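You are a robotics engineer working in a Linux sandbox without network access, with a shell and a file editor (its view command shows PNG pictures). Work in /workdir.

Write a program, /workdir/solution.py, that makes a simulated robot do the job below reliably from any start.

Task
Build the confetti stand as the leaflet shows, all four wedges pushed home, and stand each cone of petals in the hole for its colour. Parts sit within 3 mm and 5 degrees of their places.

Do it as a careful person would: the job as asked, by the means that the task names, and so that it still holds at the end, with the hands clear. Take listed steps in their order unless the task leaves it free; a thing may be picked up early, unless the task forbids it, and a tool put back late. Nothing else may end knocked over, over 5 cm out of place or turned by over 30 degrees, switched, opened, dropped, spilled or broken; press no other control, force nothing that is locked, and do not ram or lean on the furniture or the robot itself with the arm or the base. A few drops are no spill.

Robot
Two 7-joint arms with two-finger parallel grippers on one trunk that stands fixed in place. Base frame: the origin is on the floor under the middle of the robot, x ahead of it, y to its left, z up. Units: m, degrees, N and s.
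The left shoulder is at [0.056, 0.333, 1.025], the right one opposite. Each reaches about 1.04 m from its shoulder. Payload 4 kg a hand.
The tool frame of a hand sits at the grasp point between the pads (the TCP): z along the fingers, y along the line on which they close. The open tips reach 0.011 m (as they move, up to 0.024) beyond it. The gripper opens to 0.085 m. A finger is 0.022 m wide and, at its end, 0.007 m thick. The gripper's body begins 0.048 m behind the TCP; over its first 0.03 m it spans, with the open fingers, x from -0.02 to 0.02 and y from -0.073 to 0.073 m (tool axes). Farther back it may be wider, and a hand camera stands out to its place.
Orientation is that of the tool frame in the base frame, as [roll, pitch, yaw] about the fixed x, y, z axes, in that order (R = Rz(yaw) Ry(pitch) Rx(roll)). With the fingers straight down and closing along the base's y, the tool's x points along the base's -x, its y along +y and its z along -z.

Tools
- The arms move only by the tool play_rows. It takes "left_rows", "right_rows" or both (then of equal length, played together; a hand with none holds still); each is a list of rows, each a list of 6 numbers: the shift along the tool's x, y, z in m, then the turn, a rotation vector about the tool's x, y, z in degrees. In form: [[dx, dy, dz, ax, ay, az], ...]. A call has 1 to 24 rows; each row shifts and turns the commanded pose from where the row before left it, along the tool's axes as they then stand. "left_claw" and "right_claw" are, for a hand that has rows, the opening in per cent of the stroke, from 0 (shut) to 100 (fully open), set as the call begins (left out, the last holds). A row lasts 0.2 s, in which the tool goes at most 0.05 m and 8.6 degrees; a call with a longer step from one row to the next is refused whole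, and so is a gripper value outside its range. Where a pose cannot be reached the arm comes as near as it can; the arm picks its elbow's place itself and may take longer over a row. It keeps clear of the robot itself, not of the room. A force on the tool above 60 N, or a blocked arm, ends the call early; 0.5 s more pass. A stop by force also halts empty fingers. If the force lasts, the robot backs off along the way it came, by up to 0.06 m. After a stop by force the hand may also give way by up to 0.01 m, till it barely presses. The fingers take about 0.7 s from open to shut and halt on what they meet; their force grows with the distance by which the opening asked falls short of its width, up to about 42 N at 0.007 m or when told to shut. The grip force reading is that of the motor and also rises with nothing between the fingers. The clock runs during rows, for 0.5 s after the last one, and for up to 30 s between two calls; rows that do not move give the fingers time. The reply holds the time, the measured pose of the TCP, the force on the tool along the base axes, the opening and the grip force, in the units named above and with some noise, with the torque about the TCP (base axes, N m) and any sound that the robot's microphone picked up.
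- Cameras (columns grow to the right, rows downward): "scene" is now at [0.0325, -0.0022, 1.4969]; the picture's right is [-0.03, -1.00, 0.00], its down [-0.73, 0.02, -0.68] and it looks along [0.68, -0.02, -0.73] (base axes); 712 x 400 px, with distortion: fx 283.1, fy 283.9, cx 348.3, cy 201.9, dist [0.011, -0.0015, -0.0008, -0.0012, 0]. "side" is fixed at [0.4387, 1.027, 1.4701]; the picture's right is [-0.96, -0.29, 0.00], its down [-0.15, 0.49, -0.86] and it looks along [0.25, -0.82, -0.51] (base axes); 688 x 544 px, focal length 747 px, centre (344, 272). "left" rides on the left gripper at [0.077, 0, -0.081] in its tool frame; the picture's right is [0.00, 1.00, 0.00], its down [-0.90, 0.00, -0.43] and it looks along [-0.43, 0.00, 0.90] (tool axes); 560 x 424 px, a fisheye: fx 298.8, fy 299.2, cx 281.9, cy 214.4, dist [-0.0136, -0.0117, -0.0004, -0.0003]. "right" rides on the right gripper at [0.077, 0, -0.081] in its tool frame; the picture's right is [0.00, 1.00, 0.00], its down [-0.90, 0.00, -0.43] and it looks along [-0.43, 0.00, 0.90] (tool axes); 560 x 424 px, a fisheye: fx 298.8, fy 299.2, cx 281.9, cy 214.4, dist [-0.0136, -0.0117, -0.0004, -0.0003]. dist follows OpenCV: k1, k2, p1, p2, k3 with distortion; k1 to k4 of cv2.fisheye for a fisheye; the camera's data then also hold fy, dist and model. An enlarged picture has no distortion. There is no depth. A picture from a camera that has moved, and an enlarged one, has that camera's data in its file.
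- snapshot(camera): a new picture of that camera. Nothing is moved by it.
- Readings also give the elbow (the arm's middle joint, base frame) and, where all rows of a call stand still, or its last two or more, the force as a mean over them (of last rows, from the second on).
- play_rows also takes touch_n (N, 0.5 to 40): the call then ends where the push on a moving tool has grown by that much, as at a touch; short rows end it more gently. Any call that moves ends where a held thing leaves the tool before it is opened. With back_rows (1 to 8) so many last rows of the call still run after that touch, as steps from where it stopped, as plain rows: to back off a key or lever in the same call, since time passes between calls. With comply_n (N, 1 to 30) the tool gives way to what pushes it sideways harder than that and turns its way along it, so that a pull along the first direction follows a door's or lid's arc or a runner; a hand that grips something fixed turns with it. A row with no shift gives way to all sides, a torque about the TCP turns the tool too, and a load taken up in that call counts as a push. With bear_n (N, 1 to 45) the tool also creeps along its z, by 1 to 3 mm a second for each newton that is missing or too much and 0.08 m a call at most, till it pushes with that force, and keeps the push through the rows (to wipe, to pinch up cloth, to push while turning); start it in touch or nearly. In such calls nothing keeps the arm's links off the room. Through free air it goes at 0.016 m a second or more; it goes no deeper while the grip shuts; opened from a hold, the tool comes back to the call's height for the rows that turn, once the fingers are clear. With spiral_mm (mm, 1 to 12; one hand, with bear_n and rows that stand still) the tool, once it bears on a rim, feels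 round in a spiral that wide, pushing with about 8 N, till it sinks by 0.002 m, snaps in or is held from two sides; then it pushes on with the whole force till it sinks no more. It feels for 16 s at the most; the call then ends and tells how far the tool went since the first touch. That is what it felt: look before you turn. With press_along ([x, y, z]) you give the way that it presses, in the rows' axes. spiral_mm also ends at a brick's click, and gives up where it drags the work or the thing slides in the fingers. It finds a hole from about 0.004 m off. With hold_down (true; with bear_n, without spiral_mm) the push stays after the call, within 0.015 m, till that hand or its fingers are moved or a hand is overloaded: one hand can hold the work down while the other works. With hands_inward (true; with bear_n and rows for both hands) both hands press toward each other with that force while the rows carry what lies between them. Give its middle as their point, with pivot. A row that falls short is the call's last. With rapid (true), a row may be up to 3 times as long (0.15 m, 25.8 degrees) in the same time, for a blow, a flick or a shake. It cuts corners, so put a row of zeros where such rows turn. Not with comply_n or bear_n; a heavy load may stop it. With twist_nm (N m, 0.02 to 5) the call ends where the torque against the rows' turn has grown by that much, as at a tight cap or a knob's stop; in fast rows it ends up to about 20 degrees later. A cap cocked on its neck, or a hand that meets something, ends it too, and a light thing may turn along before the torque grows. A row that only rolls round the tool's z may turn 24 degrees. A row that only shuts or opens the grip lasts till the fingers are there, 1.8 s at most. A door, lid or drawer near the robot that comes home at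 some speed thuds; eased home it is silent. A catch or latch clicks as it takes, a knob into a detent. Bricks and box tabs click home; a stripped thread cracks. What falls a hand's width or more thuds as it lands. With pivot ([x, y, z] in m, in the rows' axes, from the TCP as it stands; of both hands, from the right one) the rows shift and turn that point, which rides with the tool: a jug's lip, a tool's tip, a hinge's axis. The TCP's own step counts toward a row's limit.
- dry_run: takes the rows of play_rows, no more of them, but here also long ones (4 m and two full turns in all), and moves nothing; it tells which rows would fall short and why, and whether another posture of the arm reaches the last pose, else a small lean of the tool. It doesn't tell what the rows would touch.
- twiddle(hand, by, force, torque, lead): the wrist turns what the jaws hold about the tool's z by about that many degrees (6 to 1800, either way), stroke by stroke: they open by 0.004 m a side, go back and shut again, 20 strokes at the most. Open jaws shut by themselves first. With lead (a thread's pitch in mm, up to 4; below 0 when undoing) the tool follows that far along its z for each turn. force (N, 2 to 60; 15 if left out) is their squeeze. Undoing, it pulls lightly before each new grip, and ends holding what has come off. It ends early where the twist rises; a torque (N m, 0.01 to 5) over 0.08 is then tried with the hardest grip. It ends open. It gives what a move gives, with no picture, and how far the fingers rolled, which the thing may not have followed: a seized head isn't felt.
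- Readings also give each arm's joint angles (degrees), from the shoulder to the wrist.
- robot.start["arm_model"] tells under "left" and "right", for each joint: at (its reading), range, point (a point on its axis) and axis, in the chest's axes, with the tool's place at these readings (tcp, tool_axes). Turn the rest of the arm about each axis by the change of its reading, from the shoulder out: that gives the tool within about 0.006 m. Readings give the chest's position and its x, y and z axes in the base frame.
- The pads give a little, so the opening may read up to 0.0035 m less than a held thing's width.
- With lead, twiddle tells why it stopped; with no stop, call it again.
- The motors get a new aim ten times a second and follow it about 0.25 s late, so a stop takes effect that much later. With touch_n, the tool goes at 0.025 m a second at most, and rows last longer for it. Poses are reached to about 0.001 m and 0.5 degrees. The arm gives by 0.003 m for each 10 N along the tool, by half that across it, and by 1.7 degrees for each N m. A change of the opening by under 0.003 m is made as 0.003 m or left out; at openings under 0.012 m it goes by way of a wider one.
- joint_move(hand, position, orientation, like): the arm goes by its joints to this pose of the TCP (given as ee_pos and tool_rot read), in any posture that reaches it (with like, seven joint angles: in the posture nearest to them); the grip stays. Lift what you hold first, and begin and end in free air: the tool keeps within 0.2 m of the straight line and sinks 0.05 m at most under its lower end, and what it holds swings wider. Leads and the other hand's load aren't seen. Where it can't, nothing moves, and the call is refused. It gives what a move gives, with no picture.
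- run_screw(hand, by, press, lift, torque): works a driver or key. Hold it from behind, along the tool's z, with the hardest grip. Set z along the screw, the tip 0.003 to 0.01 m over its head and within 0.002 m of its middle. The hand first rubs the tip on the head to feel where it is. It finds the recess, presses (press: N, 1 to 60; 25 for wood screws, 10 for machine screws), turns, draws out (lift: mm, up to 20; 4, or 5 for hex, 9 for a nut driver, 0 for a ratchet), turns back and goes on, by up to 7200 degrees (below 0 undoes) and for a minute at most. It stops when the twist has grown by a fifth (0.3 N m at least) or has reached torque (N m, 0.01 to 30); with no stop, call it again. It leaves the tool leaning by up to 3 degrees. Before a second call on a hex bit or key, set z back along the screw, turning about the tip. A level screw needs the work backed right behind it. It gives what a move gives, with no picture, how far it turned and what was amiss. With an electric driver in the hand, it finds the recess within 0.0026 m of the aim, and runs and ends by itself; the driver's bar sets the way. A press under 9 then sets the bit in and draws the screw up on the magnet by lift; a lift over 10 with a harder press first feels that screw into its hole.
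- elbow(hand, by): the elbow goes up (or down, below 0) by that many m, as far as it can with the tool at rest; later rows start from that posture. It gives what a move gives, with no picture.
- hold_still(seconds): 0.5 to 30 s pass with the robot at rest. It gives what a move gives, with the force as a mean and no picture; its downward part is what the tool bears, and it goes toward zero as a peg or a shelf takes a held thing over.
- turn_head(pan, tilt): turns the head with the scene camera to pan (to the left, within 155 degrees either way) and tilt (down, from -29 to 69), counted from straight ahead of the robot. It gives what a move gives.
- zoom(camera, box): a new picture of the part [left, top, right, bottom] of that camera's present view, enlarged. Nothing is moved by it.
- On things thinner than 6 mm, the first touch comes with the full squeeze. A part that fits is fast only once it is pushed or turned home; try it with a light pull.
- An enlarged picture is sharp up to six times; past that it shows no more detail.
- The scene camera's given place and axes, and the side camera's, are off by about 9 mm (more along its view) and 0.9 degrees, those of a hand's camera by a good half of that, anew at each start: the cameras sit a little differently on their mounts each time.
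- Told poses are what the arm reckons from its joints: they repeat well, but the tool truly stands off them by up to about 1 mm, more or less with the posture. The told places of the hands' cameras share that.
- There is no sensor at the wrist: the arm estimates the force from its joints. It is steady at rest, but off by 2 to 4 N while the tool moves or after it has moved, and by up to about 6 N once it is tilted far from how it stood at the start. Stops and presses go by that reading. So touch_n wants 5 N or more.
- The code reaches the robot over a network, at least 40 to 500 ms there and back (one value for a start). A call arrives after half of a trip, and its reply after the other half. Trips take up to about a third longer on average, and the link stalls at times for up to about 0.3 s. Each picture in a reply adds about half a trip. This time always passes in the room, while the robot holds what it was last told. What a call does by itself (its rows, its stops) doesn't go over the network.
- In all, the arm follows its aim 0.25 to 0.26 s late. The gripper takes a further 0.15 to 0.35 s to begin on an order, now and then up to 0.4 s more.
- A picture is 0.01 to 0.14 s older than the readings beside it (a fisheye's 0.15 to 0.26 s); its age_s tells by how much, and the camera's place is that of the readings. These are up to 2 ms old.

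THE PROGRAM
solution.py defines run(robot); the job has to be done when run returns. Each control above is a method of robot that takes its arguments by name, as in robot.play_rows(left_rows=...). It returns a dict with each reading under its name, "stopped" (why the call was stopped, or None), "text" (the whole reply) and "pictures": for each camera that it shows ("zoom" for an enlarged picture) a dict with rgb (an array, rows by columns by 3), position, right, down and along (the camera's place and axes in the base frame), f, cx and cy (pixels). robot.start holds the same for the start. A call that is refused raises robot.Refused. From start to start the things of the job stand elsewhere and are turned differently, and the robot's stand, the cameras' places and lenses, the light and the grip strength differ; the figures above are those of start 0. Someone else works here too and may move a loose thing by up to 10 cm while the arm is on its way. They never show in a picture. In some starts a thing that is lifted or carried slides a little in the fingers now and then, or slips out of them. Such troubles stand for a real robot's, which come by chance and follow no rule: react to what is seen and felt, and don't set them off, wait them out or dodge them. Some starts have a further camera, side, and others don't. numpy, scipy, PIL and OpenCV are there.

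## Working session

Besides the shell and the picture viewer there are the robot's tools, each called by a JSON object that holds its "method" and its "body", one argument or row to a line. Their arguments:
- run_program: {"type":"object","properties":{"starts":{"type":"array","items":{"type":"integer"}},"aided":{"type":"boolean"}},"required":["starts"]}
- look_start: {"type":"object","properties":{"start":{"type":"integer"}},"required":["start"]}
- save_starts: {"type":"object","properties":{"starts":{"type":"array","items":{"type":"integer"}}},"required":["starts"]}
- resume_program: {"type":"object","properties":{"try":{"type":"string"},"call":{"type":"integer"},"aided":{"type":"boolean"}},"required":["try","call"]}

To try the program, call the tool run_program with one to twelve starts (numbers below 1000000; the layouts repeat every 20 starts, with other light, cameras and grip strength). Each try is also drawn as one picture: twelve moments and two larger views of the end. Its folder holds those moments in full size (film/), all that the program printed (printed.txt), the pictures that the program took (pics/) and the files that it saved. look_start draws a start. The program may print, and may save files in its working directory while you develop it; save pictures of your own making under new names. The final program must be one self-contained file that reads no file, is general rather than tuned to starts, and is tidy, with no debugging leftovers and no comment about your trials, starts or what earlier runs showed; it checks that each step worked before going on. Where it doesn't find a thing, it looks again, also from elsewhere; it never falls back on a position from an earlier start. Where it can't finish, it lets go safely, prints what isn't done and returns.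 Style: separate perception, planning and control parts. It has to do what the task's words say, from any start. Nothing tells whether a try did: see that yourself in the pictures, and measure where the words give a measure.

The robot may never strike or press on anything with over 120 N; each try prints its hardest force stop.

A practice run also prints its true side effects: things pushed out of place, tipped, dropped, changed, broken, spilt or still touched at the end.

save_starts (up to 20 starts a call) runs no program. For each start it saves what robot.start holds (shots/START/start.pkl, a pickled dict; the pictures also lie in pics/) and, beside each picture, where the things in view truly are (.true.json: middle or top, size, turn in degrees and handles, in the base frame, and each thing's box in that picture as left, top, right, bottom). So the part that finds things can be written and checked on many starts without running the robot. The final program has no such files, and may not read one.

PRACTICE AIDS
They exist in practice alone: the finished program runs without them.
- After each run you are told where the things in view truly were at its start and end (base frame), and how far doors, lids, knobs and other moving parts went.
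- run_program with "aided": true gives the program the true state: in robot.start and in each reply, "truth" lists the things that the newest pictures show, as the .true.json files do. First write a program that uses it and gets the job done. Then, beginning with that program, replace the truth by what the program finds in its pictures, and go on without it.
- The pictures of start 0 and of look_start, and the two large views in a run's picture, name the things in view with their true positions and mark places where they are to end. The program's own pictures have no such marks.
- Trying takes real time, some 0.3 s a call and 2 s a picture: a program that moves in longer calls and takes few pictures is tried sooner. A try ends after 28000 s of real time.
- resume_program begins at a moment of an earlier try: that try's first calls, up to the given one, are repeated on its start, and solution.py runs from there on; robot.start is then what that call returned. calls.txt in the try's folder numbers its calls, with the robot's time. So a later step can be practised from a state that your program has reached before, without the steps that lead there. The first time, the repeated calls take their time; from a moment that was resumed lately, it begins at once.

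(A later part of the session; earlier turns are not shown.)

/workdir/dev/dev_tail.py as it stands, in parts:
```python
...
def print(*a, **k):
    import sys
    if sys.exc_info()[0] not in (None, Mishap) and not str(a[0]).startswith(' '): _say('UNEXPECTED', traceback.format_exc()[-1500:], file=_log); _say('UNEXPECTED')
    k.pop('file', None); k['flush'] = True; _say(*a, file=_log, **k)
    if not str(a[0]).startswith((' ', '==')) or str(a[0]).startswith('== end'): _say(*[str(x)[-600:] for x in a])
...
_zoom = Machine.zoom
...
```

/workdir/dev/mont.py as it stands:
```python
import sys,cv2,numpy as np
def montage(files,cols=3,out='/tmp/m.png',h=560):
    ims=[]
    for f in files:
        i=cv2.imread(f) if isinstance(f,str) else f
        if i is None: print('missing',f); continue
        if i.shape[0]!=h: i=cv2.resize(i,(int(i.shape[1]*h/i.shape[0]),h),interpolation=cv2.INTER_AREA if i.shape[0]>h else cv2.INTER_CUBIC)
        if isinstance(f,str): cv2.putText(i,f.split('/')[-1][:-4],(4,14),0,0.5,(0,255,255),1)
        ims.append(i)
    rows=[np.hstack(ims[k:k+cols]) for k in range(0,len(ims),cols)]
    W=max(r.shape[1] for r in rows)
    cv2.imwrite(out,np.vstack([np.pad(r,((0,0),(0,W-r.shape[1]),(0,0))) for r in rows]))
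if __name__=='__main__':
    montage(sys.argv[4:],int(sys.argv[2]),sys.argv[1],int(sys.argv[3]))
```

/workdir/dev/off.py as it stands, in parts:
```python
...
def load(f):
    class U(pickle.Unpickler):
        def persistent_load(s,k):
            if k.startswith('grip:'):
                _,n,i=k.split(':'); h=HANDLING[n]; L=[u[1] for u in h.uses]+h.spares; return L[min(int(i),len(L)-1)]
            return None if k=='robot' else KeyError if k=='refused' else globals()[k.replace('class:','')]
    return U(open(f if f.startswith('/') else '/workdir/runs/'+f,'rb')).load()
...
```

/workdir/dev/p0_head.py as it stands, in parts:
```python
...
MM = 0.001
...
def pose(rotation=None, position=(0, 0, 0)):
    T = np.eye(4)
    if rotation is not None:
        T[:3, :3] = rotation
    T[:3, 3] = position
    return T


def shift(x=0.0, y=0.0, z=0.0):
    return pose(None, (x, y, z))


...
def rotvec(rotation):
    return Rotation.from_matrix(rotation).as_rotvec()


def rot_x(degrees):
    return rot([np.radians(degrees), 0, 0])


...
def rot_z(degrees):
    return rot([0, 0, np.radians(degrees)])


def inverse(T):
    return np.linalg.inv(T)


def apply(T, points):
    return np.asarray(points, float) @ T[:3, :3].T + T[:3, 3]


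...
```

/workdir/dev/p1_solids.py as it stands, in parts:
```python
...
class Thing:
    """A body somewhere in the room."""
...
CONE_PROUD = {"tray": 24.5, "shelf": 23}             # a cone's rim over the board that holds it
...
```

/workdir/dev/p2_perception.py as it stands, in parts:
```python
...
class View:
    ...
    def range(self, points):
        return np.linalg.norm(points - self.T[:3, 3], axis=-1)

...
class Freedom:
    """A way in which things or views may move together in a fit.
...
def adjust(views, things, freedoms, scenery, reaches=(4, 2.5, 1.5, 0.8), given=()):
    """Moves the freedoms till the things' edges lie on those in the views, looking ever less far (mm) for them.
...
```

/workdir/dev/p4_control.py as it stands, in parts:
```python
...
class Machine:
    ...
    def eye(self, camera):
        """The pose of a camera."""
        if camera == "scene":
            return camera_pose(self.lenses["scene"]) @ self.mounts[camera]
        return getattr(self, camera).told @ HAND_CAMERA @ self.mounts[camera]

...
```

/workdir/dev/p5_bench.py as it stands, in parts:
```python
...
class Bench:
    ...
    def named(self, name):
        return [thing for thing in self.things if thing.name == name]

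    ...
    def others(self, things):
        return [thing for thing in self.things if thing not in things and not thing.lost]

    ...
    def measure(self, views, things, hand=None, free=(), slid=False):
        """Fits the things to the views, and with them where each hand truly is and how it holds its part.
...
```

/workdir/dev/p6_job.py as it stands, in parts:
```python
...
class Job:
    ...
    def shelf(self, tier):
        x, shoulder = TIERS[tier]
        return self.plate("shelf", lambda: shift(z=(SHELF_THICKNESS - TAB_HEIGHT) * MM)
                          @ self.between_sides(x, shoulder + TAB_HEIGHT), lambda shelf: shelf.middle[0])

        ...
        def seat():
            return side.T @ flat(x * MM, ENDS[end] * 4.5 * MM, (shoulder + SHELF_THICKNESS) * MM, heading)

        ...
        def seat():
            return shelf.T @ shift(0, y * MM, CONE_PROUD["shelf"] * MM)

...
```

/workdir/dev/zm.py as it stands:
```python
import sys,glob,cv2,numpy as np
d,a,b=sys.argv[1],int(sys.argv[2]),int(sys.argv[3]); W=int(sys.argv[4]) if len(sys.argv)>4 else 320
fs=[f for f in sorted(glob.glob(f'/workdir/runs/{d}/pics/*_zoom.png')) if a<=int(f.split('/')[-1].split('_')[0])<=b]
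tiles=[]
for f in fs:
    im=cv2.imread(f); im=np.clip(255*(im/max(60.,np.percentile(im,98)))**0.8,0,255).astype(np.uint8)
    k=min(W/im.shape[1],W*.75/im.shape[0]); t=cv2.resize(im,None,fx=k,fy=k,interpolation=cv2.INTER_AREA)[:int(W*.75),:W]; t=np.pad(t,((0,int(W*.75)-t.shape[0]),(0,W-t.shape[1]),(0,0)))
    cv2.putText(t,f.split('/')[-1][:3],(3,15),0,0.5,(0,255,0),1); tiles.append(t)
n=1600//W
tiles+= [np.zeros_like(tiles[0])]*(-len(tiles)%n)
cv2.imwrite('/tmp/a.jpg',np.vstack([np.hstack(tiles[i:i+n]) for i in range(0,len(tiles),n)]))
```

```bash
cd /workdir/runs; for s in 53 50; do echo "=== $s"; awk '/== cone 5 from the right on the upper/{p=1} /== cone 1 from the right on the lower/{if(p)exit} p' 033_start$s/log.txt | grep -v "misplacement\|REFIND\|FALLEN" | sed 's/ q=\[/ q[/; s/  */ /g' | cut -c1-230 | head -$([ $s = 53 ] && echo 90 || echo 45); done
```

```text
=== 53
== cone 5 from the right on the upper shelf at call 589 t=952 real=1125
 CONE_SLANTS left [(-50, 30), (-60, 60), (-50, 40), (-50, 50)] (0s)
 PICK cone ('left', array([ -2.6, 3.1, 6.9, 147.5, -68.8, 39.5]), array([681.1, 354.9, 856.6, -0.1, 0.1, -0.5])) (1s)
 #590 t=958 play_ l n=13 {'left_claw': 62.4} p=[679.2 358.4 913.5] F=[-0.6 -2. 1.3] M=[ 0.13 -0.18 0.05] gap=53.1/0.1 q[-15 40 1 81 144 -52 -92] 
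 MEASURE #592 ['s', 'l'] tray:0.76/298[ 0.4 0.2 -0. 0. -0. -0.1] cone:1.00/12[ 1.3 -0.1 0.1 -0.1 0. -0.1] offl[ 0.6 0.8 -0.8] offr[0. 0. 0.]
 #593 t=961 play_ l n=3 p=[678.7 357.4 893.6] F=[-2.1 -1.2 1.3] M=[ 0.11 -0.23 0.12] gap=53.1/0.1 q[-16 42 1 82 142 -50 -90] 
 #594 t=963 play_ l n=9 {'touch_n': 10} p=[679.4 357.2 864.7] F=[-1.1 -0.2 1.7] M=[-0.13 -0.09 0.1 ] gap=53.1/0.1 q[-16 44 -1 84 142 -46 -88] 
 #595 t=964 play_ l n=1 {'left_claw': 48.0} p=[679.3 357. 864.9] F=[-1.7 -0.6 1.4] M=[-0.09 -0.18 0.07] gap=41.7/0.4 q[-16 44 -1 84 142 -46 -88] 
 #596 t=965 play_ l n=1 p=[679.3 357.3 864.8] F=[-1.4 -0.8 1.1] M=[-0.01 -0.18 0.05] gap=41.7/0.4 q[-16 44 -1 84 142 -46 -88] 
 #597 t=966 play_ l n=1 p=[679.3 357.2 864.8] F=[-1.5 -0.7 1. ] M=[-0.01 -0.18 0.05] gap=41.7/0.2 q[-16 44 -1 84 142 -46 -88] 
 #598 t=967 play_ l n=1 p=[679.3 357.1 864.8] F=[-1.3 -0.7 0.9] M=[-0.01 -0.18 0.05] gap=41.7/0.2 q[-16 44 -1 84 142 -46 -88] 
 #599 t=968 play_ l n=1 {'left_claw': 52.7} p=[679.4 357.2 864.8] F=[-1.2 -0.5 0.9] M=[-0.01 -0.19 0.05] gap=44.4/0.0 q[-16 44 -1 84 142 -46 -88] 
 #600 t=970 play_ l n=1 {'left_claw': 47.8} p=[679.3 357.2 864.7] F=[-1.2 -0.7 0.9] M=[ 0.03 -0.17 0.07] gap=41.1/1.9 q[-16 44 -1 84 142 -46 -88] 
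 #601 t=970 play_ l n=1 p=[679.3 357.2 864.8] F=[-1.2 -0.6 0.9] M=[ 0.02 -0.18 0.07] gap=41.1/1.2 q[-16 44 -1 84 142 -46 -88] 
 #602 t=971 play_ l n=1 p=[679.4 357.1 864.8] F=[-1.2 -0.7 0.9] M=[ 0.02 -0.18 0.07] gap=41.1/1.6 q[-16 44 -1 84 142 -46 -88] 
 #603 t=972 play_ l n=1 p=[679.4 357.1 864.8] F=[-1.2 -0.7 0.9] M=[ 0.02 -0.18 0.07] gap=41.1/1.2 q[-16 44 -1 84 142 -46 -88] 
 #604 t=976 play_ l n=15 p=[678.9 357.3 965.2] F=[-1.2 -1.4 1.2] M=[ 0.06 -0.1 -0.01] gap=41.1/1.5 q[-14 37 2 77 146 -59 -97] 
 #605 t=981 play_ l n=21 p=[ 816.7 97.5 1029.2] F=[-3. -0.6 1. ] M=[ 0.07 -0.26 0.15] gap=41.1/1.6 q[ 13 56 11 27 152 -74 -141] 
 MEASURE #607 ['s', 'l'] cone:0.94/229[-0.3 0.7 -1.6 -3.9 2. 0.3] shelf:0.73/294[-0.1 0.2 0. -0.3 -0. -0.3] offl[-1.1 -0.3 -2.9] offr[0. 0. 0.]
 #608 t=984 play_ l n=6 p=[ 816.4 97.8 1020. ] F=[-0.8 -1.1 2.5] M=[ 0.06 -0.15 -0.06] gap=41.1/1.3 q[ 15 54 13 32 154 -70 -139] 
 #609 t=988 play_ l n=13 p=[816.7 97.2 946.5] F=[-0.7 -0.6 3.5] M=[0.06 0.1 0.02] gap=41.1/1.8 q[ 16 55 13 44 151 -58 -134] 
 MEASURE #611 ['s', 'l'] cone:1.00/173[ 0.8 0.8 1.3 -0.4 2. 0. ] shelf:0.74/249 offl[-0.4 0.3 -0.7] offr[0. 0. 0.]
 #612 t=991 play_ l n=5 p=[815.4 96.1 936.9] F=[-0.6 2.4 3.2] M=[-0.31 0.1 -0.17] gap=41.1/1.5 q[ 17 54 13 48 151 -53 -132] 
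 #613 t=992 play_ l n=1 {'left_claw': 55.3} p=[815.5 96.2 937.1] F=[-0.6 2.3 3.3] M=[-0.29 0.11 -0.16] gap=46.8/0.0 q[ 17 54 13 48 151 -54 -132] 
 #614 t=994 play_ l n=6 p=[816. 97. 987.5] F=[-1. -0.8 1. ] M=[ 0.09 -0.02 0.03] gap=46.8/0.0 q[ 17 53 15 42 151 -61 -135] 
 MEASURE #616 ['s', 'l'] base:0.86/44[-0.1 -0.3 0. -0. 0. 0.4] side:0.89/349[-1.5 -0.6 -0. -0.1 0.2 0.4] shelf:0.87/256 shelf:0.57/377[-0.3 -0.8 0.1 0.1 0. 0.4] wedge:0.78/397[ 2. 0.3 0.4 -0. 0. 0.6] wedge:0.96/234[ 1.2 0.7 0.1 -0
 LEAN 1.9
 #617 t=998 play_ l n=5 {'left_claw': 56.5} p=[817.6 99.7 977.3] F=[-1.2 -1.4 1.5] M=[ 0.23 -0.07 0.21] gap=46.8/0.0 q[ 14 56 13 38 148 -65 -135] 
 MEASURE #619 ['s', 'l'] base:0.83/35 side:0.89/301 rail:1.00/5 shelf:0.88/239 shelf:0.56/398 wedge:0.79/373 wedge:0.96/257 sign:0.96/141 offl[-1. -0. 0.8] offr[0. 0. 0.]
 #620 t=1001 play_ l n=3 p=[817.9 99.9 956.7] F=[1.1 0.6 1.8] M=[-0.33 0.18 -0.22] gap=46.8/0.0 q[ 14 56 11 40 149 -62 -134] 
 #621 t=1003 play_ l n=9 {'touch_n': 10} p=[817.8 98.9 931.6] F=[0.9 0.2 5. ] M=[ 0.13 0.3 -0.11] gap=46.8/0.1 q[ 14 57 11 44 148 -58 -132] 
 CLOSE MISS [ 2.5 -0.2 -3.9 0. 0.4 -0.2] room [('shelf', 11.8), ('shelf', 55.8), ('side', 5.2), ('side', 103.2), ('sign', 6.6), ('wedge', 15.5), ('wedge', 70.8), ('wedge', 185.8), ('wedge', 198.9)]
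cone 5 from the right on the upper shelf: the fingers met something on the way to the cone
 #624 t=1006 play_ l n=6 p=[796.9 120.8 978.5] F=[-1.1 -2.7 -1.2] M=[-0.02 -0.41 -0.05] gap=46.8/0.1 q[ 13 51 13 47 148 -61 -131] 
 #625 t=1010 play_ l n=17 p=[ 921.7 354.6 1373.9] F=[-2. -3.3 0.3] M=[-0.08 0.17 0.32] gap=46.8/0.0 q[-15 37 -22 54 109 -1 -79] 
 #626 t=1014 play_ l n=16 p=[ 540. 459.2 1071. ] F=[ 1.3 -0.4 -0.2] M=[-0.14 0.23 0.08] gap=46.8/0.0 q[-51 22 -48 85 16 66 2] 
 #627 t=1017 joint l n=0 p=[ 539.9 460. 1070.5] F=[-1.6 -0.5 0. ] M=[-0.04 -0.23 -0.11] gap=46.8/0.0 q[-17 15 2 86 -6 64 20] 
 #635 t=1033 play_ l n=14 p=[ 706.7 94.8 1087.7] F=[-1.8 0.5 1.6] M=[-0.22 -0.17 -0.08] gap=46.8/0.0 q[ 24 38 0 48 9 72 -25] 
 SEEK cone True (36s)
 RECOVERED carrier[579.1 13.6 740. -0. -0. -3.4] moved 3
 CONE_SLANTS left cone [(-50, 30), (-50, 60), (-50, 40), (-50, 50)] (0s)
 #640 t=1058 play_ l n=11 {'left_claw': 56.5} p=[817.7 99.8 978.3] F=[-1.7 -1.7 0.8] M=[ 0.02 -0.21 0. ] gap=46.8/0.0 q[ 4 57 -21 37 1 62 34] 
 MEASURE #642 ['s', 'l'] cone:0.99/283[-0.2 0.3 0. -0. -0.1 -1.9] offl[ 0.1 -0. -1. ] offr[0. 0. 0.]
 #643 t=1061 play_ l n=3 p=[817.6 98.5 957.8] F=[ 0.6 -0.3 1.6] M=[-0.09 0.18 0.08] gap=46.8/0.1 q[ 4 58 -22 38 1 61 36] 
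 #644 t=1063 play_ l n=9 {'touch_n': 10} p=[818. 98.8 931.6] F=[-0.5 0.4 5.8] M=[-0.1 0.17 0.03] gap=47.1/0.2 q[ 3 59 -22 41 1 57 37] 
 CLOSE MISS [ 2.3 -0.6 -2.7 -0. 0.2 -0.3] room [('shelf', 10.0), ('shelf', 54.4), ('side', 2.0), ('side', 103.5), ('sign', 3.6), ('wedge', 16.6), ('wedge', 69.8), ('wedge', 186.0), ('wedge', 198.9)]
cone 5 from the right on the upper shelf: the fingers met something on the way to the cone
 #647 t=1065 play_ l n=6 p=[797.3 120.7 979.8] F=[-0.4 1.7 -2.2] M=[-0.42 0.02 -0.06] gap=46.8/0.2 q[ 1 54 -23 45 0 60 37] 
 #648 t=1069 play_ l n=12 p=[ 541.1 461. 1070.2] F=[ 0.1 -3.3 0.2] M=[0.38 0.04 0.01] gap=46.8/0.1 q[-24 16 -7 85 -3 65 18] 
 #656 t=1086 play_ l n=14 p=[ 707.9 95.5 1088.3] F=[-1.3 -2. 0.3] M=[ 0.13 -0.22 -0.08] gap=46.8/0.1 q[ 21 39 -7 48 15 72 -27] 
 SEEK cone True (42s)
 RECOVERED
 CONE_SLANTS left cone [(-50, 30), (-50, 60), (-50, 40), (-50, 50)] (0s)
 #661 t=1113 play_ l n=11 {'left_claw': 56.5} p=[817.8 99.7 976.7] F=[-0.5 -1.3 1.3] M=[-0.11 0.05 -0.02] gap=46.8/0.1 q[ 3 58 -27 36 7 63 31] 
 MEASURE #663 ['s', 'l'] cone:0.96/283[-0.2 0.4 0. -0. -0.1 -4.1] offl[-0. -0.3 -1. ] offr[0. 0. 0.]
 #664 t=1115 play_ l n=3 p=[817.9 99.4 958.1] F=[-1.2 -1.5 1.1] M=[ 0.02 -0.13 0.01] gap=46.8/0.2 q[ 2 60 -29 35 7 63 36] 
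 #665 t=1118 play_ l n=9 {'touch_n': 10} p=[817.6 99.4 927.5] F=[-1.7 -3.5 2.3] M=[ 0.3 -0.02 0.26] gap=46.8/0.1 q[ 1 61 -29 39 7 59 37] 
 #666 t=1119 play_ l n=1 {'left_claw': 48.0} p=[817.6 99.2 928. ] F=[-2.2 -3.1 3.8] M=[0.14 0.12 0.3 ] gap=41.7/0.9 q[ 1 61 -29 39 7 59 37] 
 #667 t=1120 play_ l n=1 p=[817.5 99.2 928. ] F=[-1.7 -2.9 3.2] M=[0.13 0.11 0.3 ] gap=41.7/0.9 q[ 1 61 -29 39 7 59 37] 
 #668 t=1120 play_ l n=1 p=[817.5 99.1 928. ] F=[-1.7 -2.9 3.2] M=[0.14 0.1 0.3 ] gap=41.7/0.2 q[ 1 61 -29 39 7 59 37] 
 #669 t=1121 play_ l n=1 p=[817.5 99.1 928. ] F=[-1.7 -3. 3.2] M=[0.13 0.11 0.3 ] gap=41.7/0.9 q[ 1 61 -29 39 7 59 37] 
 #670 t=1123 play_ l n=4 p=[817.4 99.6 944.2] F=[-1.7 0.4 1.4] M=[-0.01 -0.15 -0.11] gap=41.7/0.7 q[ 2 61 -28 37 7 61 37] 
 #671 t=1128 play_ l n=19 p=[805.9 100.5 941.6] F=[-0.6 -0.8 2. ] M=[ 0.07 -0.23 0.13] gap=41.1/0.8 q[ 6 76 -18 1 -12 92 70] 
 #672 t=1133 play_ l n=19 p=[789.2 104.2 945.4] F=[9.6 0. 7.7] M=[-0.33 -0.29 0.01] gap=42.3/6.2 q[ 5 75 19 1 -50 96 88] 
 #673 t=1138 play_ l n=19 p=[771.5 106.3 946. ] F=[ 9.7 0.8 15.8] M=[-0.16 -0.57 0.22] gap=43.2/8.4 q[ 6 74 53 1 -85 100 101] heard: crack, crack, crack
cone 5 from the right on the upper shelf: the left arm did not get there: it fell short
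cone 5 from the right on the upper shelf: no free way for the left arm
=== 50
== cone 5 from the right on the upper shelf at call 590 t=898 real=1085
 CONE_SLANTS left [(-50, 30), (-50, 60), (-50, 40), (-50, 50)] (0s)
 PICK cone ('left', array([ -2.6, 3.1, 6.9, 147.5, -68.8, 39.5]), array([696.9, 356.4, 856.6, -0.1, 0.1, 3.9])) (1s)
 #591 t=905 play_ l n=16 {'left_claw': 62.4} p=[ 848.3 466.5 1042.7] F=[ 1. -0.2 -0.1] M=[-0.02 -0.14 0.02] gap=52.8/0.0 q[-30 45 -40 72 63 26 -7] 
 #592 t=908 play_ l n=15 {'left_claw': 62.4} p=[695.3 359.8 913.5] F=[-0.1 -1. -0.1] M=[ 0.08 -0.08 -0.05] gap=52.8/0.0 q[-45 59 -66 78 38 51 32] 
 MEASURE #594 ['s', 'l'] tray:0.80/258[ 0.3 0.3 -0.1 0. -0. 0. ] offl[ 1.5 1.2 -0.5] offr[0. 0. 0.]
 #595 t=910 play_ l n=3 p=[693.3 358.6 893.7] F=[1.3 0.4 0.7] M=[-0.2 0.07 -0.25] gap=52.8/0.0 q[-45 60 -65 80 39 48 31] 
 #596 t=913 play_ l n=9 {'touch_n': 10} p=[693.9 358. 864. ] F=[ 0.9 -0.5 1. ] M=[-0.06 0.12 -0.03] gap=52.8/0.0 q[-45 62 -64 81 41 45 30] 
 #597 t=914 play_ l n=1 {'left_claw': 48.0} p=[693.7 357.7 864.2] F=[-1.1 -2.7 2.3] M=[0.25 0.1 0.06] gap=41.0/0.9 q[-45 62 -64 81 41 45 30] 
 #598 t=915 play_ l n=1 p=[693.8 357.9 864.2] F=[-1. -2.6 2.2] M=[0.24 0.07 0.04] gap=41.0/1.1 q[-45 62 -64 81 41 45 30] 
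 #599 t=915 play_ l n=1 p=[693.8 357.9 864.2] F=[-1. -2.4 2.2] M=[0.23 0.06 0.06] gap=41.0/0.9 q[-45 62 -64 81 41 45 30] 
 #600 t=916 play_ l n=1 p=[693.8 357.9 864.2] F=[-1. -2.4 2.2] M=[0.25 0.06 0.09] gap=41.4/0.7 q[-45 62 -64 81 41 45 30] 
 #601 t=920 play_ l n=15 p=[692.3 357.8 964.4] F=[ 0.8 -0.7 1.3] M=[ 0.07 -0.02 -0.22] gap=41.4/0.6 q[-45 56 -70 75 36 56 31] 
 #602 t=925 play_ l n=23 p=[ 810.3 70.6 1028.9] F=[0.8 0.3 0.5] M=[-0.14 0.21 -0.25] gap=41.4/0.6 q[ 4 63 -58 23 38 76 23] 
 MEASURE #604 ['s', 'l'] cone:0.98/224[-0. 0.9 0.9 -2.5 3.2 0.2] shelf:0.75/300 offl[-0.8 0.6 0. ] offr[0. 0. 0.]
 #605 t=928 play_ l n=6 p=[ 810.9 70.5 1017.4] F=[ 0.1 -1. 0.6] M=[ 0.13 -0.08 -0.02] gap=41.4/0.1 q[ 2 61 -56 32 40 70 20] 
 #606 t=931 play_ l n=13 p=[812.4 71.1 942.9] F=[-0.6 -0.4 -1.8] M=[-0.1 -0.24 -0.13] gap=41.4/0.2 q[ -2 64 -56 43 43 59 17] 
 MEASURE #608 ['s', 'l'] cone:0.99/163[ 0.6 0.3 0.6 -0.1 0.9 0.2] shelf:0.83/255 offl[-0.3 0.8 0.4] offr[0. 0. 0.]
 #609 t=935 play_ l n=5 p=[812. 71.5 934.9] F=[-0.3 -0.5 2.8] M=[-0.06 -0.19 -0.05] gap=41.4/0.8 q[ -3 64 -56 46 44 56 16] 
 #610 t=936 play_ l n=1 {'left_claw': 55.3} p=[812.1 71. 934. ] F=[ 1.2 -1.1 2.3] M=[-0.06 0.09 -0.07] gap=47.1/0.0 q[ -2 64 -56 46 44 56 16] 
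 #611 t=938 play_ l n=6 p=[812.3 71.1 983.6] F=[ 1.2 -1. -0.3] M=[ 0.15 0.08 -0.1 ] gap=47.1/0.0 q[ 0 62 -56 39 42 63 19] 
 MEASURE #613 ['s', 'l'] base:1.00/37 side:0.88/348[-0.2 -0.4 -0.1 -0. 0.1 0.1] shelf:0.87/252 shelf:0.61/386 wedge:0.79/353 wedge:0.97/185[0.2 0.4 0.1 0.1 0. 0.1] sign:1.00/134[ 0.1 -0.5 0. -0. 0. 0.1] offl[-0.6 0. 0.6] offr[0. 0
 LEAN 2.6
 #614 t=942 play_ l n=5 {'left_claw': 56.5} p=[813. 72.9 977.9] F=[-0.7 -0.9 2.1] M=[ 0.1 -0.08 -0.03] gap=47.1/0.0 q[ 1 65 -58 32 39 69 22] 
 MEASURE #616 ['s', 'l'] base:1.00/37 side:0.87/343 shelf:0.88/243 shelf:0.61/375[ 0.1 0.2 -0.2 -0.2 0. -0.2] wedge:0.83/334 wedge:0.95/242 sign:0.98/125 offl[-0.7 0.3 0.2] offr[0. 0. 0.]
 #617 t=945 play_ l n=3 p=[813.5 72.8 958.5] F=[-1. -0.8 2.2] M=[ 0.05 -0.01 0.15] gap=47.1/0.0 q[ -1 66 -60 35 42 66 20] 
 #618 t=947 play_ l n=9 {'touch_n': 10} p=[812.4 73.4 930.9] F=[-0.3 -0.4 4.2] M=[ 0.02 0.07 -0.09] gap=47.5/0.9 q[ -2 67 -59 40 42 62 19] 
 CLOSE MISS [ 1.3 -0.3 -3. -0.2 0.2 0.2] room [('shelf', 10.5), ('shelf', 53.5), ('side', 3.9), ('side', 103.0), ('sign', 6.1), ('wedge', 14.8), ('wedge', 186.1), ('wedge', 198.1), ('wedge', 69.5)]
cone 5 from the right on the upper shelf: the fingers met something on the way to the cone
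 #621 t=949 play_ l n=6 p=[792.3 95.3 979.3] F=[0.1 0.8 0.2] M=[-0.06 -0.09 -0.05] gap=47.1/0.1 q[ -6 62 -60 43 40 65 19] 
 #622 t=952 play_ l n=12 p=[ 539.7 459.2 1070.2] F=[-0.3 0.5 1.4] M=[-0.15 -0.19 -0.07] gap=47.1/0.1 q[-58 26 -62 84 24 68 -4] 
 #623 t=956 joint l n=0 p=[ 540. 459.7 1070.4] F=[2.7 0.5 0.3] M=[-0.05 0.31 -0.08] gap=47.1/0.0 q[-16 16 2 86 -6 65 21] 
 #631 t=972 play_ l n=15 p=[ 702.7 69.7 1088.1] F=[ 1.2 -0.3 0.6] M=[-0.01 0.23 0.02] gap=47.1/0.0 q[ 27 39 1 47 10 73 -28] 
 SEEK cone True (36s)
 RECOVERED carrier[575. 27.3 740. 0. 0. 4.1] moved 4
 CONE_SLANTS left cone [(-50, 60), (-50, 30), (-50, 40), (-50, 50)] (0s)
 #636 t=997 play_ l n=12 {'left_claw': 56.5} p=[812. 76. 974.5] F=[-0.3 -2.8 0.3] M=[ 0.21 -0.13 0.11] gap=47.1/0.1 q[-20 61 -56 74 14 14 40] 
 MEASURE #638 ['s', 'l'] cone:0.98/263[-0.2 0.4 0. 0.1 -0.1 -3.1] offl[ 0.4 -0.1 -0.1] offr[0. 0. 0.]
 #639 t=998 play_ l n=3 p=[811.8 75.4 954.6] F=[-0.5 -2. 0.5] M=[0.13 0. 0.11] gap=47.1/0.1 q[-21 65 -59 72 16 16 44] 
 #640 t=1001 play_ l n=9 {'touch_n': 10} p=[809.4 75.8 924.3] F=[-0.7 -0.8 -0.5] M=[ 0. 0.02 -0.03] gap=47.1/0.1 q[-21 68 -59 74 16 14 46] 
 #641 t=1002 play_ l n=1 {'left_claw': 48.0} p=[809.2 75.6 924.6] F=[-1.9 -1.7 -0.2] M=[ 0.11 -0.1 0.11] gap=41.4/0.3 q[-21 68 -59 74 16 14 46] 
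 #642 t=1003 play_ l n=1 p=[809.3 75.7 924.5] F=[-1.8 -1.8 0. ] M=[ 0.14 -0.1 0.12] gap=41.4/0.4 q[-21 68 -59 74 16 14 46] 
 #643 t=1004 play_ l n=1 p=[809.3 75.7 924.5] F=[-1.8 -1.7 -0.1] M=[ 0.12 -0.1 0.12] gap=41.4/0.4 q[-21 68 -59 74 16 14 46] 
 #644 t=1004 play_ l n=1 p=[809.3 75.8 924.5] F=[-1.7 -1.7 -0.1] M=[ 0.11 -0.12 0.1 ] gap=41.4/0.1 q[-21 68 -59 74 16 14 46] 
 #645 t=1006 play_ l n=1 {'left_claw': 52.7} p=[809.3 75.7 924.4] F=[-1.6 -1.5 -0.3] M=[ 0.12 -0.11 0.14] gap=44.5/0.1 q[-21 68 -59 74 16 14 46] 
```

```bash
cd /workdir/dev; python3 - <<'E'
import glob,json,numpy as np
for f in sorted(glob.glob('/workdir/runs/032_start59/pics/*_zoom.json')):
    n=int(f.split('/')[-1][:3]); j=json.load(open(f))
    if 520<n<640 and j['position'][0]>.2: print(n,np.round(j['position'],3),np.round(j['along'],2))
E
cat t25.py
```

```text
524 [ 0.816 -0.025  1.055] [ 0.19 -0.18 -0.96]
530 [ 0.815 -0.026  1.097] [ 0.2  -0.18 -0.96]
533 [ 0.82  -0.023  1.086] [ 0.16 -0.2  -0.97]
543 [ 0.817 -0.03   1.053] [ 0.18 -0.15 -0.97]
548 [ 0.804 -0.027  1.106] [ 0.25 -0.19 -0.95]
551 [0.678 0.436 1.022] [ 0.24 -0.34 -0.91]
563 [0.804 0.042 1.138] [ 0.25 -0.33 -0.91]
567 [0.8   0.04  1.054] [ 0.28 -0.32 -0.9 ]
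572 [0.798 0.038 1.094] [ 0.3  -0.31 -0.9 ]
575 [0.656 0.384 1.016] [ 0.32 -0.47 -0.82]
586 [0.786 0.104 1.134] [ 0.33 -0.45 -0.83]
590 [0.785 0.106 1.047] [ 0.35 -0.46 -0.82]
595 [0.785 0.107 1.089] [ 0.35 -0.46 -0.82]
598 [0.736 0.266 1.023] [ 0.18 -0.18 -0.97]
608 [ 0.768 -0.125  1.1  ] [ 0.18 -0.18 -0.97]
612 [ 0.762 -0.129  1.015] [ 0.22 -0.15 -0.96]
618 [ 0.761 -0.129  1.057] [ 0.22 -0.15 -0.96]
621 [0.664 0.277 1.022] [ 0.15 -0.21 -0.97]
631 [ 0.759 -0.08   1.1  ] [ 0.16 -0.2  -0.97]
635 [ 0.755 -0.078  1.015] [ 0.2  -0.21 -0.96]
import re,sys,glob,numpy as np
rows=[]
for f in sorted(glob.glob(f'/workdir/runs/{sys.argv[1]}_start*/log.txt')):
    L=open(f).read().split('\n'); title=None; held=None; out=[]
    for l in L:
        if l.startswith('== '): title=l; held=None
        if title and 'cone' in title and 'MEASURE' in l:
            m=re.search(r"\] cone:([\d.]+)/(\d+)(\[[^\]]*\])? shelf",l)
            if m: held=np.array([float(x) for x in m.group(3)[1:-1].split()]) if m.group(3) else np.zeros(6); continue
            if ' base:' in l:
                ms=re.findall(r"cone:([\d.]+)/(\d+)(\[[^\]]*\])?",l)
                s=np.array([float(x) for x in ms[-1][2][1:-1].split()]) if ms and ms[-1][2] else np.zeros(6)
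                out.append(f"{np.hypot(s[3],s[4]):.1f}")
                rows.append((np.hypot(s[3],s[4]),s,held,f[-22:-8],title[3:45]))
    print(f[-22:-8],' '.join(out))
for r in sorted(rows,key=lambda r:-r[0])[:22]: print(round(r[0],1),r[1],r[2],r[3],r[4])
```

```bash
cd /workdir/dev; python3 zm.py 032_start59 562 595 400
```

```text
(no output)
```

View /tmp/a.jpg

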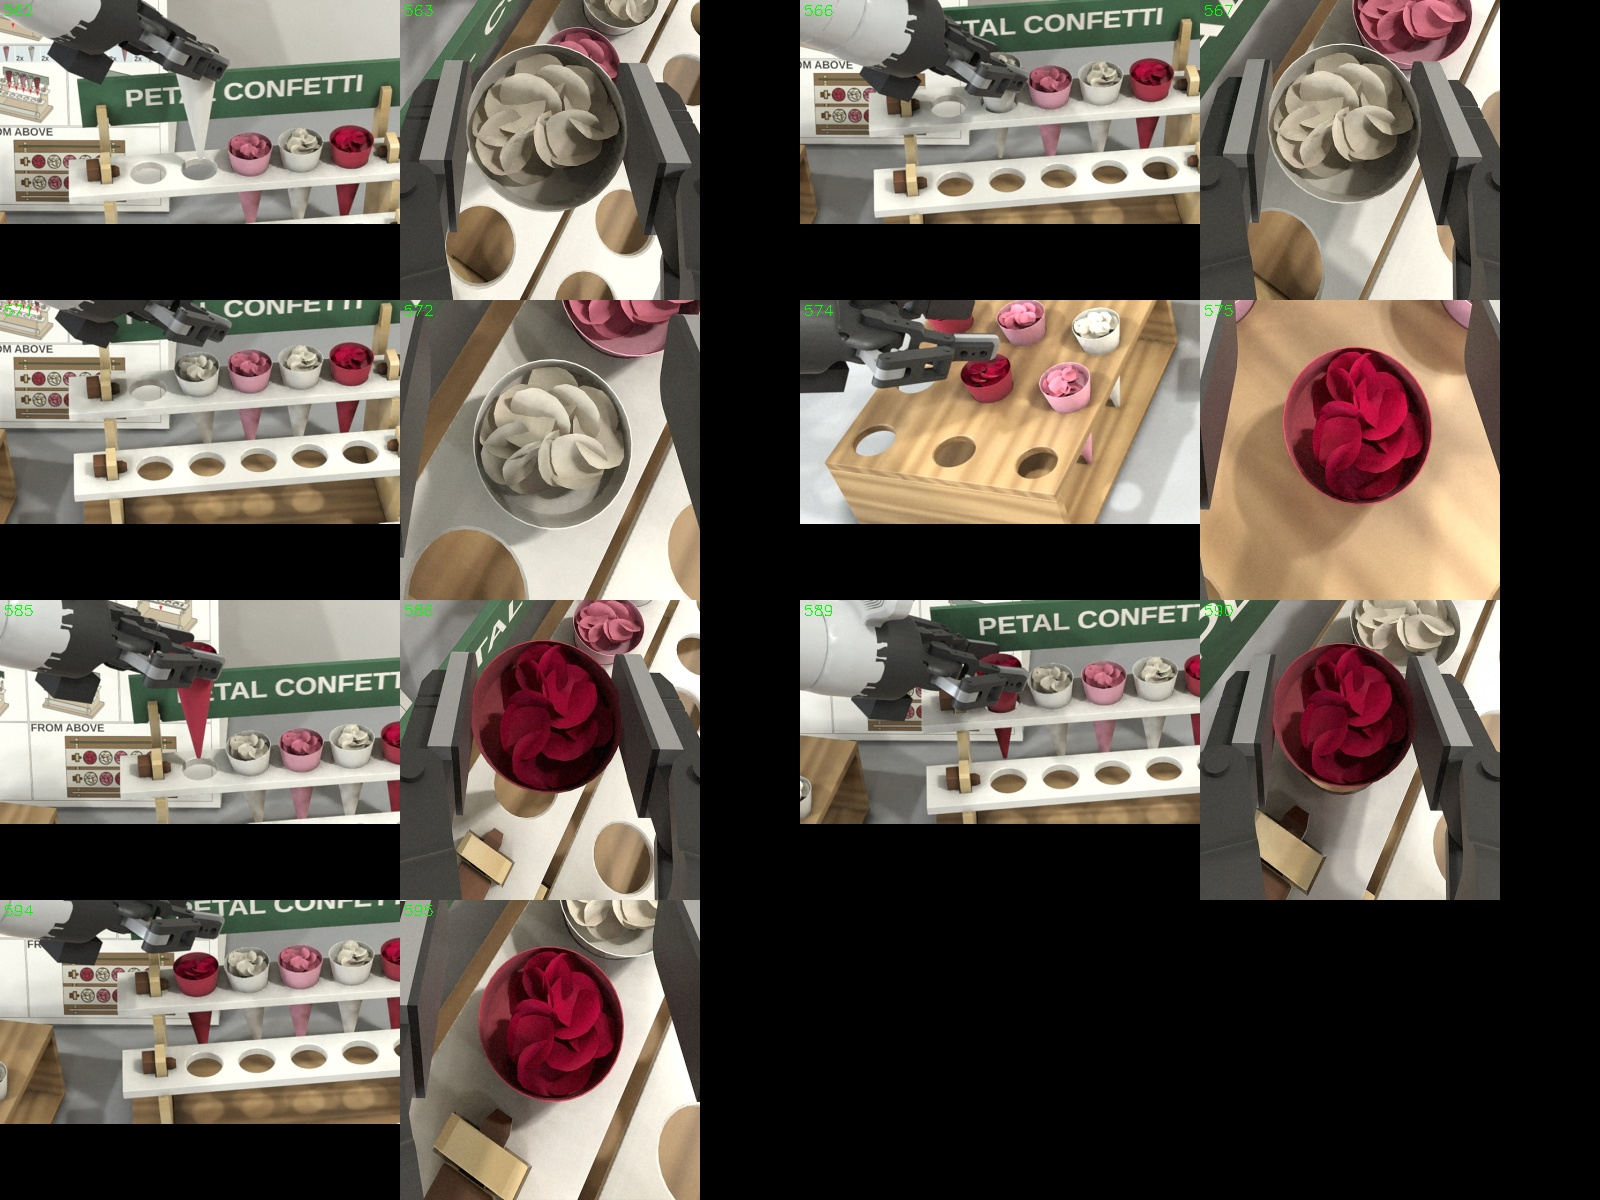

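```bash
cd /workdir/dev; for r in 026 027 028 029 030 033; do for d in ../runs/${r}_start*; do echo -n "$(basename $d):m$(ls $d/m*.pkl 2>/dev/null | grep -v moves | wc -l),t$(ls $d/tr*.pkl 2>/dev/null | wc -l) "; done; echo; done; cat > t31.py <<'E'
from off import *
for d in sys.argv[1:]:
  for run in sorted(glob.glob(f'/workdir/runs/{d}_start*')):
    fs=sorted(glob.glob(run+'/tr*.pkl'))
    if not fs: continue
    tr,mine=pickle.load(open(fs[-1],'rb')); tr=tr['things'] if isinstance(tr,dict) else tr
    out=[]
    for t in tr:
        if t['name']=='confetti cone' and t['centre'][2]>0.81:
            T=min((T for n,T in mine if n=='cone'),key=lambda T:np.linalg.norm(apply(T,(0,0,-.055))-t['centre']))
            out.append(f"{t['tilt']}/{np.degrees(np.arccos(T[2,2])):.1f}")
    print(run[-11:],out)
E
python3 t31.py 027 028 029 033; python3 t25.py 030 | head -10; grep -h LEAN ../runs/033_start59/log.txt | tr -d '\n'
```

```text
026_start27:m81,t0 026_start29:m77,t0 026_start30:m77,t0 026_start31:m82,t0 026_start32:m81,t0 026_start33:m74,t0 026_start34:m81,t0 026_start35:m78,t0 026_start36:m79,t0 026_start37:m78,t0 
027_start33:m0,t0 
028_start33:m0,t0 
029_start33:m42,t0 
030_start38:m94,t0 030_start39:m100,t0 030_start40:m92,t0 030_start41:m90,t0 030_start42:m110,t0 030_start43:m87,t0 030_start44:m0,t0 030_start45:m92,t0 030_start46:m90,t0 030_start48:m90,t0 
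033_start10:m0,t21 033_start50:m0,t23 033_start53:m0,t18 033_start59:m0,t21 
033_start10 ['1/1.0', '2/0.5', '2/0.8', '0/1.3', '1/0.2']
033_start50 ['1/1.9', '2/0.7', '1/0.6', '1/1.7', '1/0.5']
033_start53 ['6/0.6', '6/0.8']
033_start59 ['0/1.9', '1/1.0', '1/0.7', '2/2.9', '5/2.7']
ns/030_start38 1.4 1.6 0.7 0.2 0.2 0.5 1.1 0.3 0.3 0.1 0.0
ns/030_start39 1.2 0.0 0.0 0.8 0.0 0.0 1.2 0.0 0.7 0.8 0.0 1.8 0.0
ns/030_start40 0.8 4.9 0.0 0.9 2.9 0.0 0.8 0.9 1.4 0.3 1.4 0.0 0.0
ns/030_start41 0.0 0.0 1.4 1.8 0.0 0.0 0.9 0.0 0.0 0.6 0.0
ns/030_start42 0.4 2.3 0.0 1.8 0.6 0.1 0.6 0.2 2.5 0.0 0.0 0.8 2.2 0.0 0.9 0.3 0.0
ns/030_start43 1.7 0.7 0.0 0.0 0.0 0.0 0.0 0.0 2.4 0.0 0.0
ns/030_start44 
ns/030_start45 1.5 0.9 2.3 2.7 0.0 0.0 0.6 0.4 0.0 1.3 0.0
ns/030_start46 0.0 0.0 0.0 0.0 0.0 0.0 0.5 0.8 0.0 0.8 0.0
ns/030_start48 1.6 0.0 1.3 0.0 0.0 1.2 6.4 0.0 1.7 0.9 1.2 0.6 0.2
  LEAN 0.9  LEAN 0.6  LEAN 0.2  LEAN 0.7  LEAN 1.4  LEAN 3.1  LEAN 1.9  LEAN 5.6  LEAN 2.1  LEAN 2.5  LEAN 1.2  LEAN 0.2  LEAN 0.6  LEAN 0.6  LEAN 4.3  LEAN 2.8  LEAN 3.3  LEAN 4.4  LEAN 3.8  LEAN 2.3  LEAN 1.1  LEAN 3.4  LEAN 2.6
```

```bash
cd /workdir/dev; cat > t32.py <<'E'
from off import *
def tilt_of(T): return np.degrees(np.arccos(np.clip(T[2,2],-1,1)))
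def vec(T,seat): return np.degrees(rotvec((inverse(seat)@T)[:3,:3]))[:2]
def fit_lean(views,cone,seat,scenery,spread=(0.5,0.5,1,4,4,0)):
    mouth=seat@shift(z=-CONE_PROUD['shelf']*MM); tried=[]
    for lean in [np.eye(3)]+[rot_z(a)@rot_x(5)@rot_z(-a) for a in range(0,360,60)]:
        frame=Thing('mouth',None,mouth@pose(lean)); cone.T=frame.T@inverse(mouth)@seat
        fr=Freedom([frame,cone],spread,frame); fr.moved=pose(lean)
        share,count=adjust(views,[cone],[fr],scenery,(2.5,1.5,0.8,0.6))[cone]
        tried.append((share*count/(count+20),cone.T,count,fr.moved))
    tried.sort(key=lambda e:-e[0]); cone.T=tried[0][1]
    return tried
if __name__=='__main__':
  for run in sys.argv[1:]:
    for f in sorted(glob.glob(f'/workdir/runs/{run}/m0*.pkl'))[-62:]:
        bench,views,things,a,k=load(f)
        if not k.get('free') or k['free'][0].name!='cone': continue
        for v in views: v.cache={}
        cone=k['free'][0]; seat=cone.T.copy(); shelf=min(bench.named('shelf'),key=lambda s:abs(s.T[2,3]+.023-seat[2,3])); rel=inverse(shelf.T)@seat
        s=bench.measure(views,things,*a,**k)[cone]; seat=shelf.T@rel; old=vec(cone.T,seat); t=time.time()
        out=f'{run[-2:]} {f[-8:-4]} {cone.paint:5} old {np.round(old,1)} {s[0]:.2f}'
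        for name,vs in (('both',views),('scene',views[:1]),('hand',views[1:])):
            tr=fit_lean(vs,cone,seat,bench.others([cone]))
            out+=f' | {name} {np.round(vec(cone.T,seat),1)} {tr[0][0]:.2f}/{tr[0][2]}'+(f' {np.round(tr[0][3][:3,3]*1000,1)}' if name=='both' else '')
        print(out,flush=True)
E
(python3 t32.py 030_start40 030_start48 > /tmp/o1 &  python3 t32.py 030_start42 > /tmp/o2; wait); cat /tmp/o1 /tmp/o2
```

```text
40 0437 red   old [-0.4 -0.6] 0.95 | both [-0.4 -0.7] 0.91/287 [-0.3  0.5  0.3] | scene [-0.4 -0.7] 0.87/192 | hand [-1.3 -1.3] 0.83/96
40 0459 white old [-0.8  4.9] 0.84 | both [-1.   5.8] 0.88/281 [-0.6  0.3  0.1] | scene [-0.9  5.6] 0.83/186 | hand [-1.4  2.6] 0.83/96
40 0482 white old [-0.6  0.5] 0.95 | both [-0.6  0.5] 0.88/285 [-0.4  0.3 -0.3] | scene [-0.5  0.5] 0.83/189 | hand [-2.1 -0.6] 0.82/96
40 0504 pink  old [-0.2 -2.8] 0.98 | both [-0.2 -2.9] 0.92/290 [-0.3  0.5  0.5] | scene [-0.2 -2.9] 0.88/194 | hand [-1.4 -3.4] 0.77/96
40 0527 white old [1.2 0.6] 0.96 | both [1.2 0.6] 0.90/286 [-0.3  0.3  0.5] | scene [1.2 0.6] 0.84/190 | hand [ 0.1 -0.3] 0.81/96
40 0549 red   old [ 0.7 -0.1] 0.96 | both [ 0.7 -0.1] 0.92/285 [-0.5  0.   0.2] | scene [ 0.7 -0.1] 0.90/189 | hand [ 0.1 -0.7] 0.79/96
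40 0576 white old [ 0.  -0.9] 0.88 | both [ 0.  -0.9] 0.86/294 [-0.3  0.4 -0.2] | scene [ 0.1 -0.9] 0.81/197 | hand [-2.  -1.4] 0.83/96
40 0598 pink  old [-1.1  0.6] 0.82 | both [-1.4  2.8] 0.91/276 [-0.6  0.3  0.4] | scene [-1.3  2.9] 0.87/180 | hand [-2.6  0.9] 0.80/96
40 0621 red   old [0.2 0.2] 0.93 | both [0.1 0.2] 0.87/291 [-0.5  1.3  0.8] | scene [0.2 0.2] 0.87/196 | hand [-4.  -1.2] 0.83/96
40 0648 pink  old [-1.4 -0. ] 0.90 | both [-1.4 -0. ] 0.90/271 [-0.3  0.2 -0.7] | scene [-1.3  0.1] 0.86/174 | hand [-3.4 -0.2] 0.83/96
40 0670 white old [-0.6 -0.6] 0.91 | both [-0.6 -0.6] 0.85/290 [-0.2  0.2 -0.4] | scene [-0.6 -0.6] 0.78/194 | hand [-1.  -0.9] 0.83/96
48 0419 red   old [-0.  -1.7] 0.99 | both [-0.  -1.9] 0.92/282 [-0.4  0.6  0.2] | scene [-0.  -1.7] 0.87/186 | hand [-1.3 -3.4] 0.83/96
48 0442 white old [0.3 1.8] 0.90 | both [0.3 2. ] 0.87/284 [-0.4  0.2 -0. ] | scene [0.3 1.9] 0.85/188 | hand [0.4 0.4] 0.82/96
48 0470 pink  old [-0.7 -1.2] 0.94 | both [-0.8 -1.7] 0.87/287 [ 0.   0.3 -0.8] | scene [-0.6 -1.4] 0.89/190 | hand [-1.2 -1.6] 0.83/96
48 0492 white old [-0.3 -0.8] 0.89 | both [-0.3 -0.9] 0.84/286 [-0.2  0.1 -0.3] | scene [-0.2 -0.8] 0.83/190 | hand [-0.9 -1.8] 0.76/96
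48 0514 red   old [0.5 1. ] 0.98 | both [0.6 1. ] 0.85/275 [-0.2 -0.2 -0.5] | scene [0.4 1.4] 0.88/180 | hand [ 3.6 -0.5] 0.83/96
48 0536 white old [-0.9 -0.5] 0.91 | both [-0.9 -0.5] 0.87/294 [-0.4  0.3 -0.1] | scene [-0.8 -0.5] 0.82/198 | hand [-1.5 -1.4] 0.83/96
48 0558 pink  old [-0.1  6.4] 0.82 | both [-0.1  7.5] 0.88/283 [-0.7  0.3  0.1] | scene [-0.   7.6] 0.86/187 | hand [-0.8  4.2] 0.82/96
48 0581 pink  old [-1.4  0.4] 0.97 | both [-1.4  0.4] 0.91/257 [-0.1  0.2 -0.5] | scene [-1.3  0.5] 0.86/162 | hand [-1.6 -0.4] 0.82/96
48 0603 red   old [-0.7 -0.3] 0.98 | both [-0.7 -0.4] 0.92/296 [-0.5  0.5  0.8] | scene [-0.6 -0.5] 0.89/199 | hand [-2.6 -2.1] 0.83/96
48 0625 pink  old [-1.2 -0.1] 0.95 | both [-1.2 -0.1] 0.91/295 [-0.4  0.1 -0.5] | scene [-1.1 -0.1] 0.87/199 | hand [-1.9 -1. ] 0.83/96
48 0652 white old [-0.5 -0.1] 0.89 | both [-0.3 -0.7] 0.85/289 [ 0.1  0.3 -0.4] | scene [-0.5  0. ] 0.80/199 | hand [-0.7 -0.5] 0.83/96
42 0512 red   old [ 0.2 -0.5] 0.90 | both [-0.5 -1.8] 0.78/288 [-0.2  0.5  0.7] | scene [-0.5 -1.6] 0.72/192 | hand [-1.4 -2.1] 0.82/96
42 0536 white old [-0.2  2.2] 0.87 | both [-0.2  2.3] 0.82/274 [-1.   0.9  0.1] | scene [-0.3  2.8] 0.76/180 | hand [-1.8 -0.1] 0.83/96
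42 0554 white old [-0.3  1.8] 0.86 | both [-0.3  1.8] 0.84/273 [-1.   0.9  0. ] | scene [-0.4  2.1] 0.79/177 | hand [-1.5 -1.1] 0.82/96
42 0577 pink  old [-0.   0.5] 0.80 | both [-0.5 -0. ] 0.76/287 [-0.3  0.7 -0. ] | scene [-0.5 -0.1] 0.73/192 | hand [-2.2 -0.1] 0.79/96
42 0600 white old [-0.1  0.8] 0.88 | both [ 0.5 -0.7] 0.79/289 [-0.1  0.8  0.7] | scene [-0.1  1.5] 0.75/190 | hand [-1.4 -1.3] 0.83/96
42 0627 red   old [-0.5  0.5] 0.78 | both [-1.1  0.3] 0.75/286 [-0.6 -0.6  0.3] | scene [-0.4  0.6] 0.70/190 | hand [-1.4 -1.2] 0.83/96
42 0649 white old [0.1 1.2] 0.86 | both [0.1 1.2] 0.80/297 [-1.   0.6 -0.6] | scene [0.1 1.4] 0.79/201 | hand [-1.1 -1.1] 0.83/96
42 0671 pink  old [-0.8  2.3] 0.84 | both [-0.8  2.4] 0.86/250 [-1.1  0.8  0.1] | scene [-0.9  2.7] 0.82/154 | hand [-1.6 -1.5] 0.82/96
42 0689 pink  old [0.2 1.3] 0.88 | both [0.1 1.4] 0.86/248 [-1.1  0.9  0.1] | scene [0.  1.7] 0.83/154 | hand [-1.7 -1.1] 0.83/96
42 0712 red   old [-0.6  0.3] 0.87 | both [-0.7  0.2] 0.82/273 [-1.2  0.8  0.6] | scene [-0.7  0.5] 0.78/176 | hand [-1.9 -3.1] 0.83/96
42 0739 pink  old [0.6 2.1] 0.93 | both [0.6 2. ] 0.89/282 [-0.9  0.7 -0.5] | scene [0.5 2.4] 0.79/186 | hand [-0.8 -0.3] 0.83/96
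42 0757 pink  old [-0.8 -0. ] 0.90 | both [-0.9 -0.2] 0.85/280 [-0.7  0.6 -0.4] | scene [-0.9  0.1] 0.80/183 | hand [-2.1 -2. ] 0.83/96
42 0784 white old [-0.2 -0.3] 0.77 | both [ 1.2 -0.3] 0.75/292 [0.  0.1 0.4] | scene [-0.6 -3.7] 0.67/194 | hand [ 0.9 -0.3] 0.83/96
```

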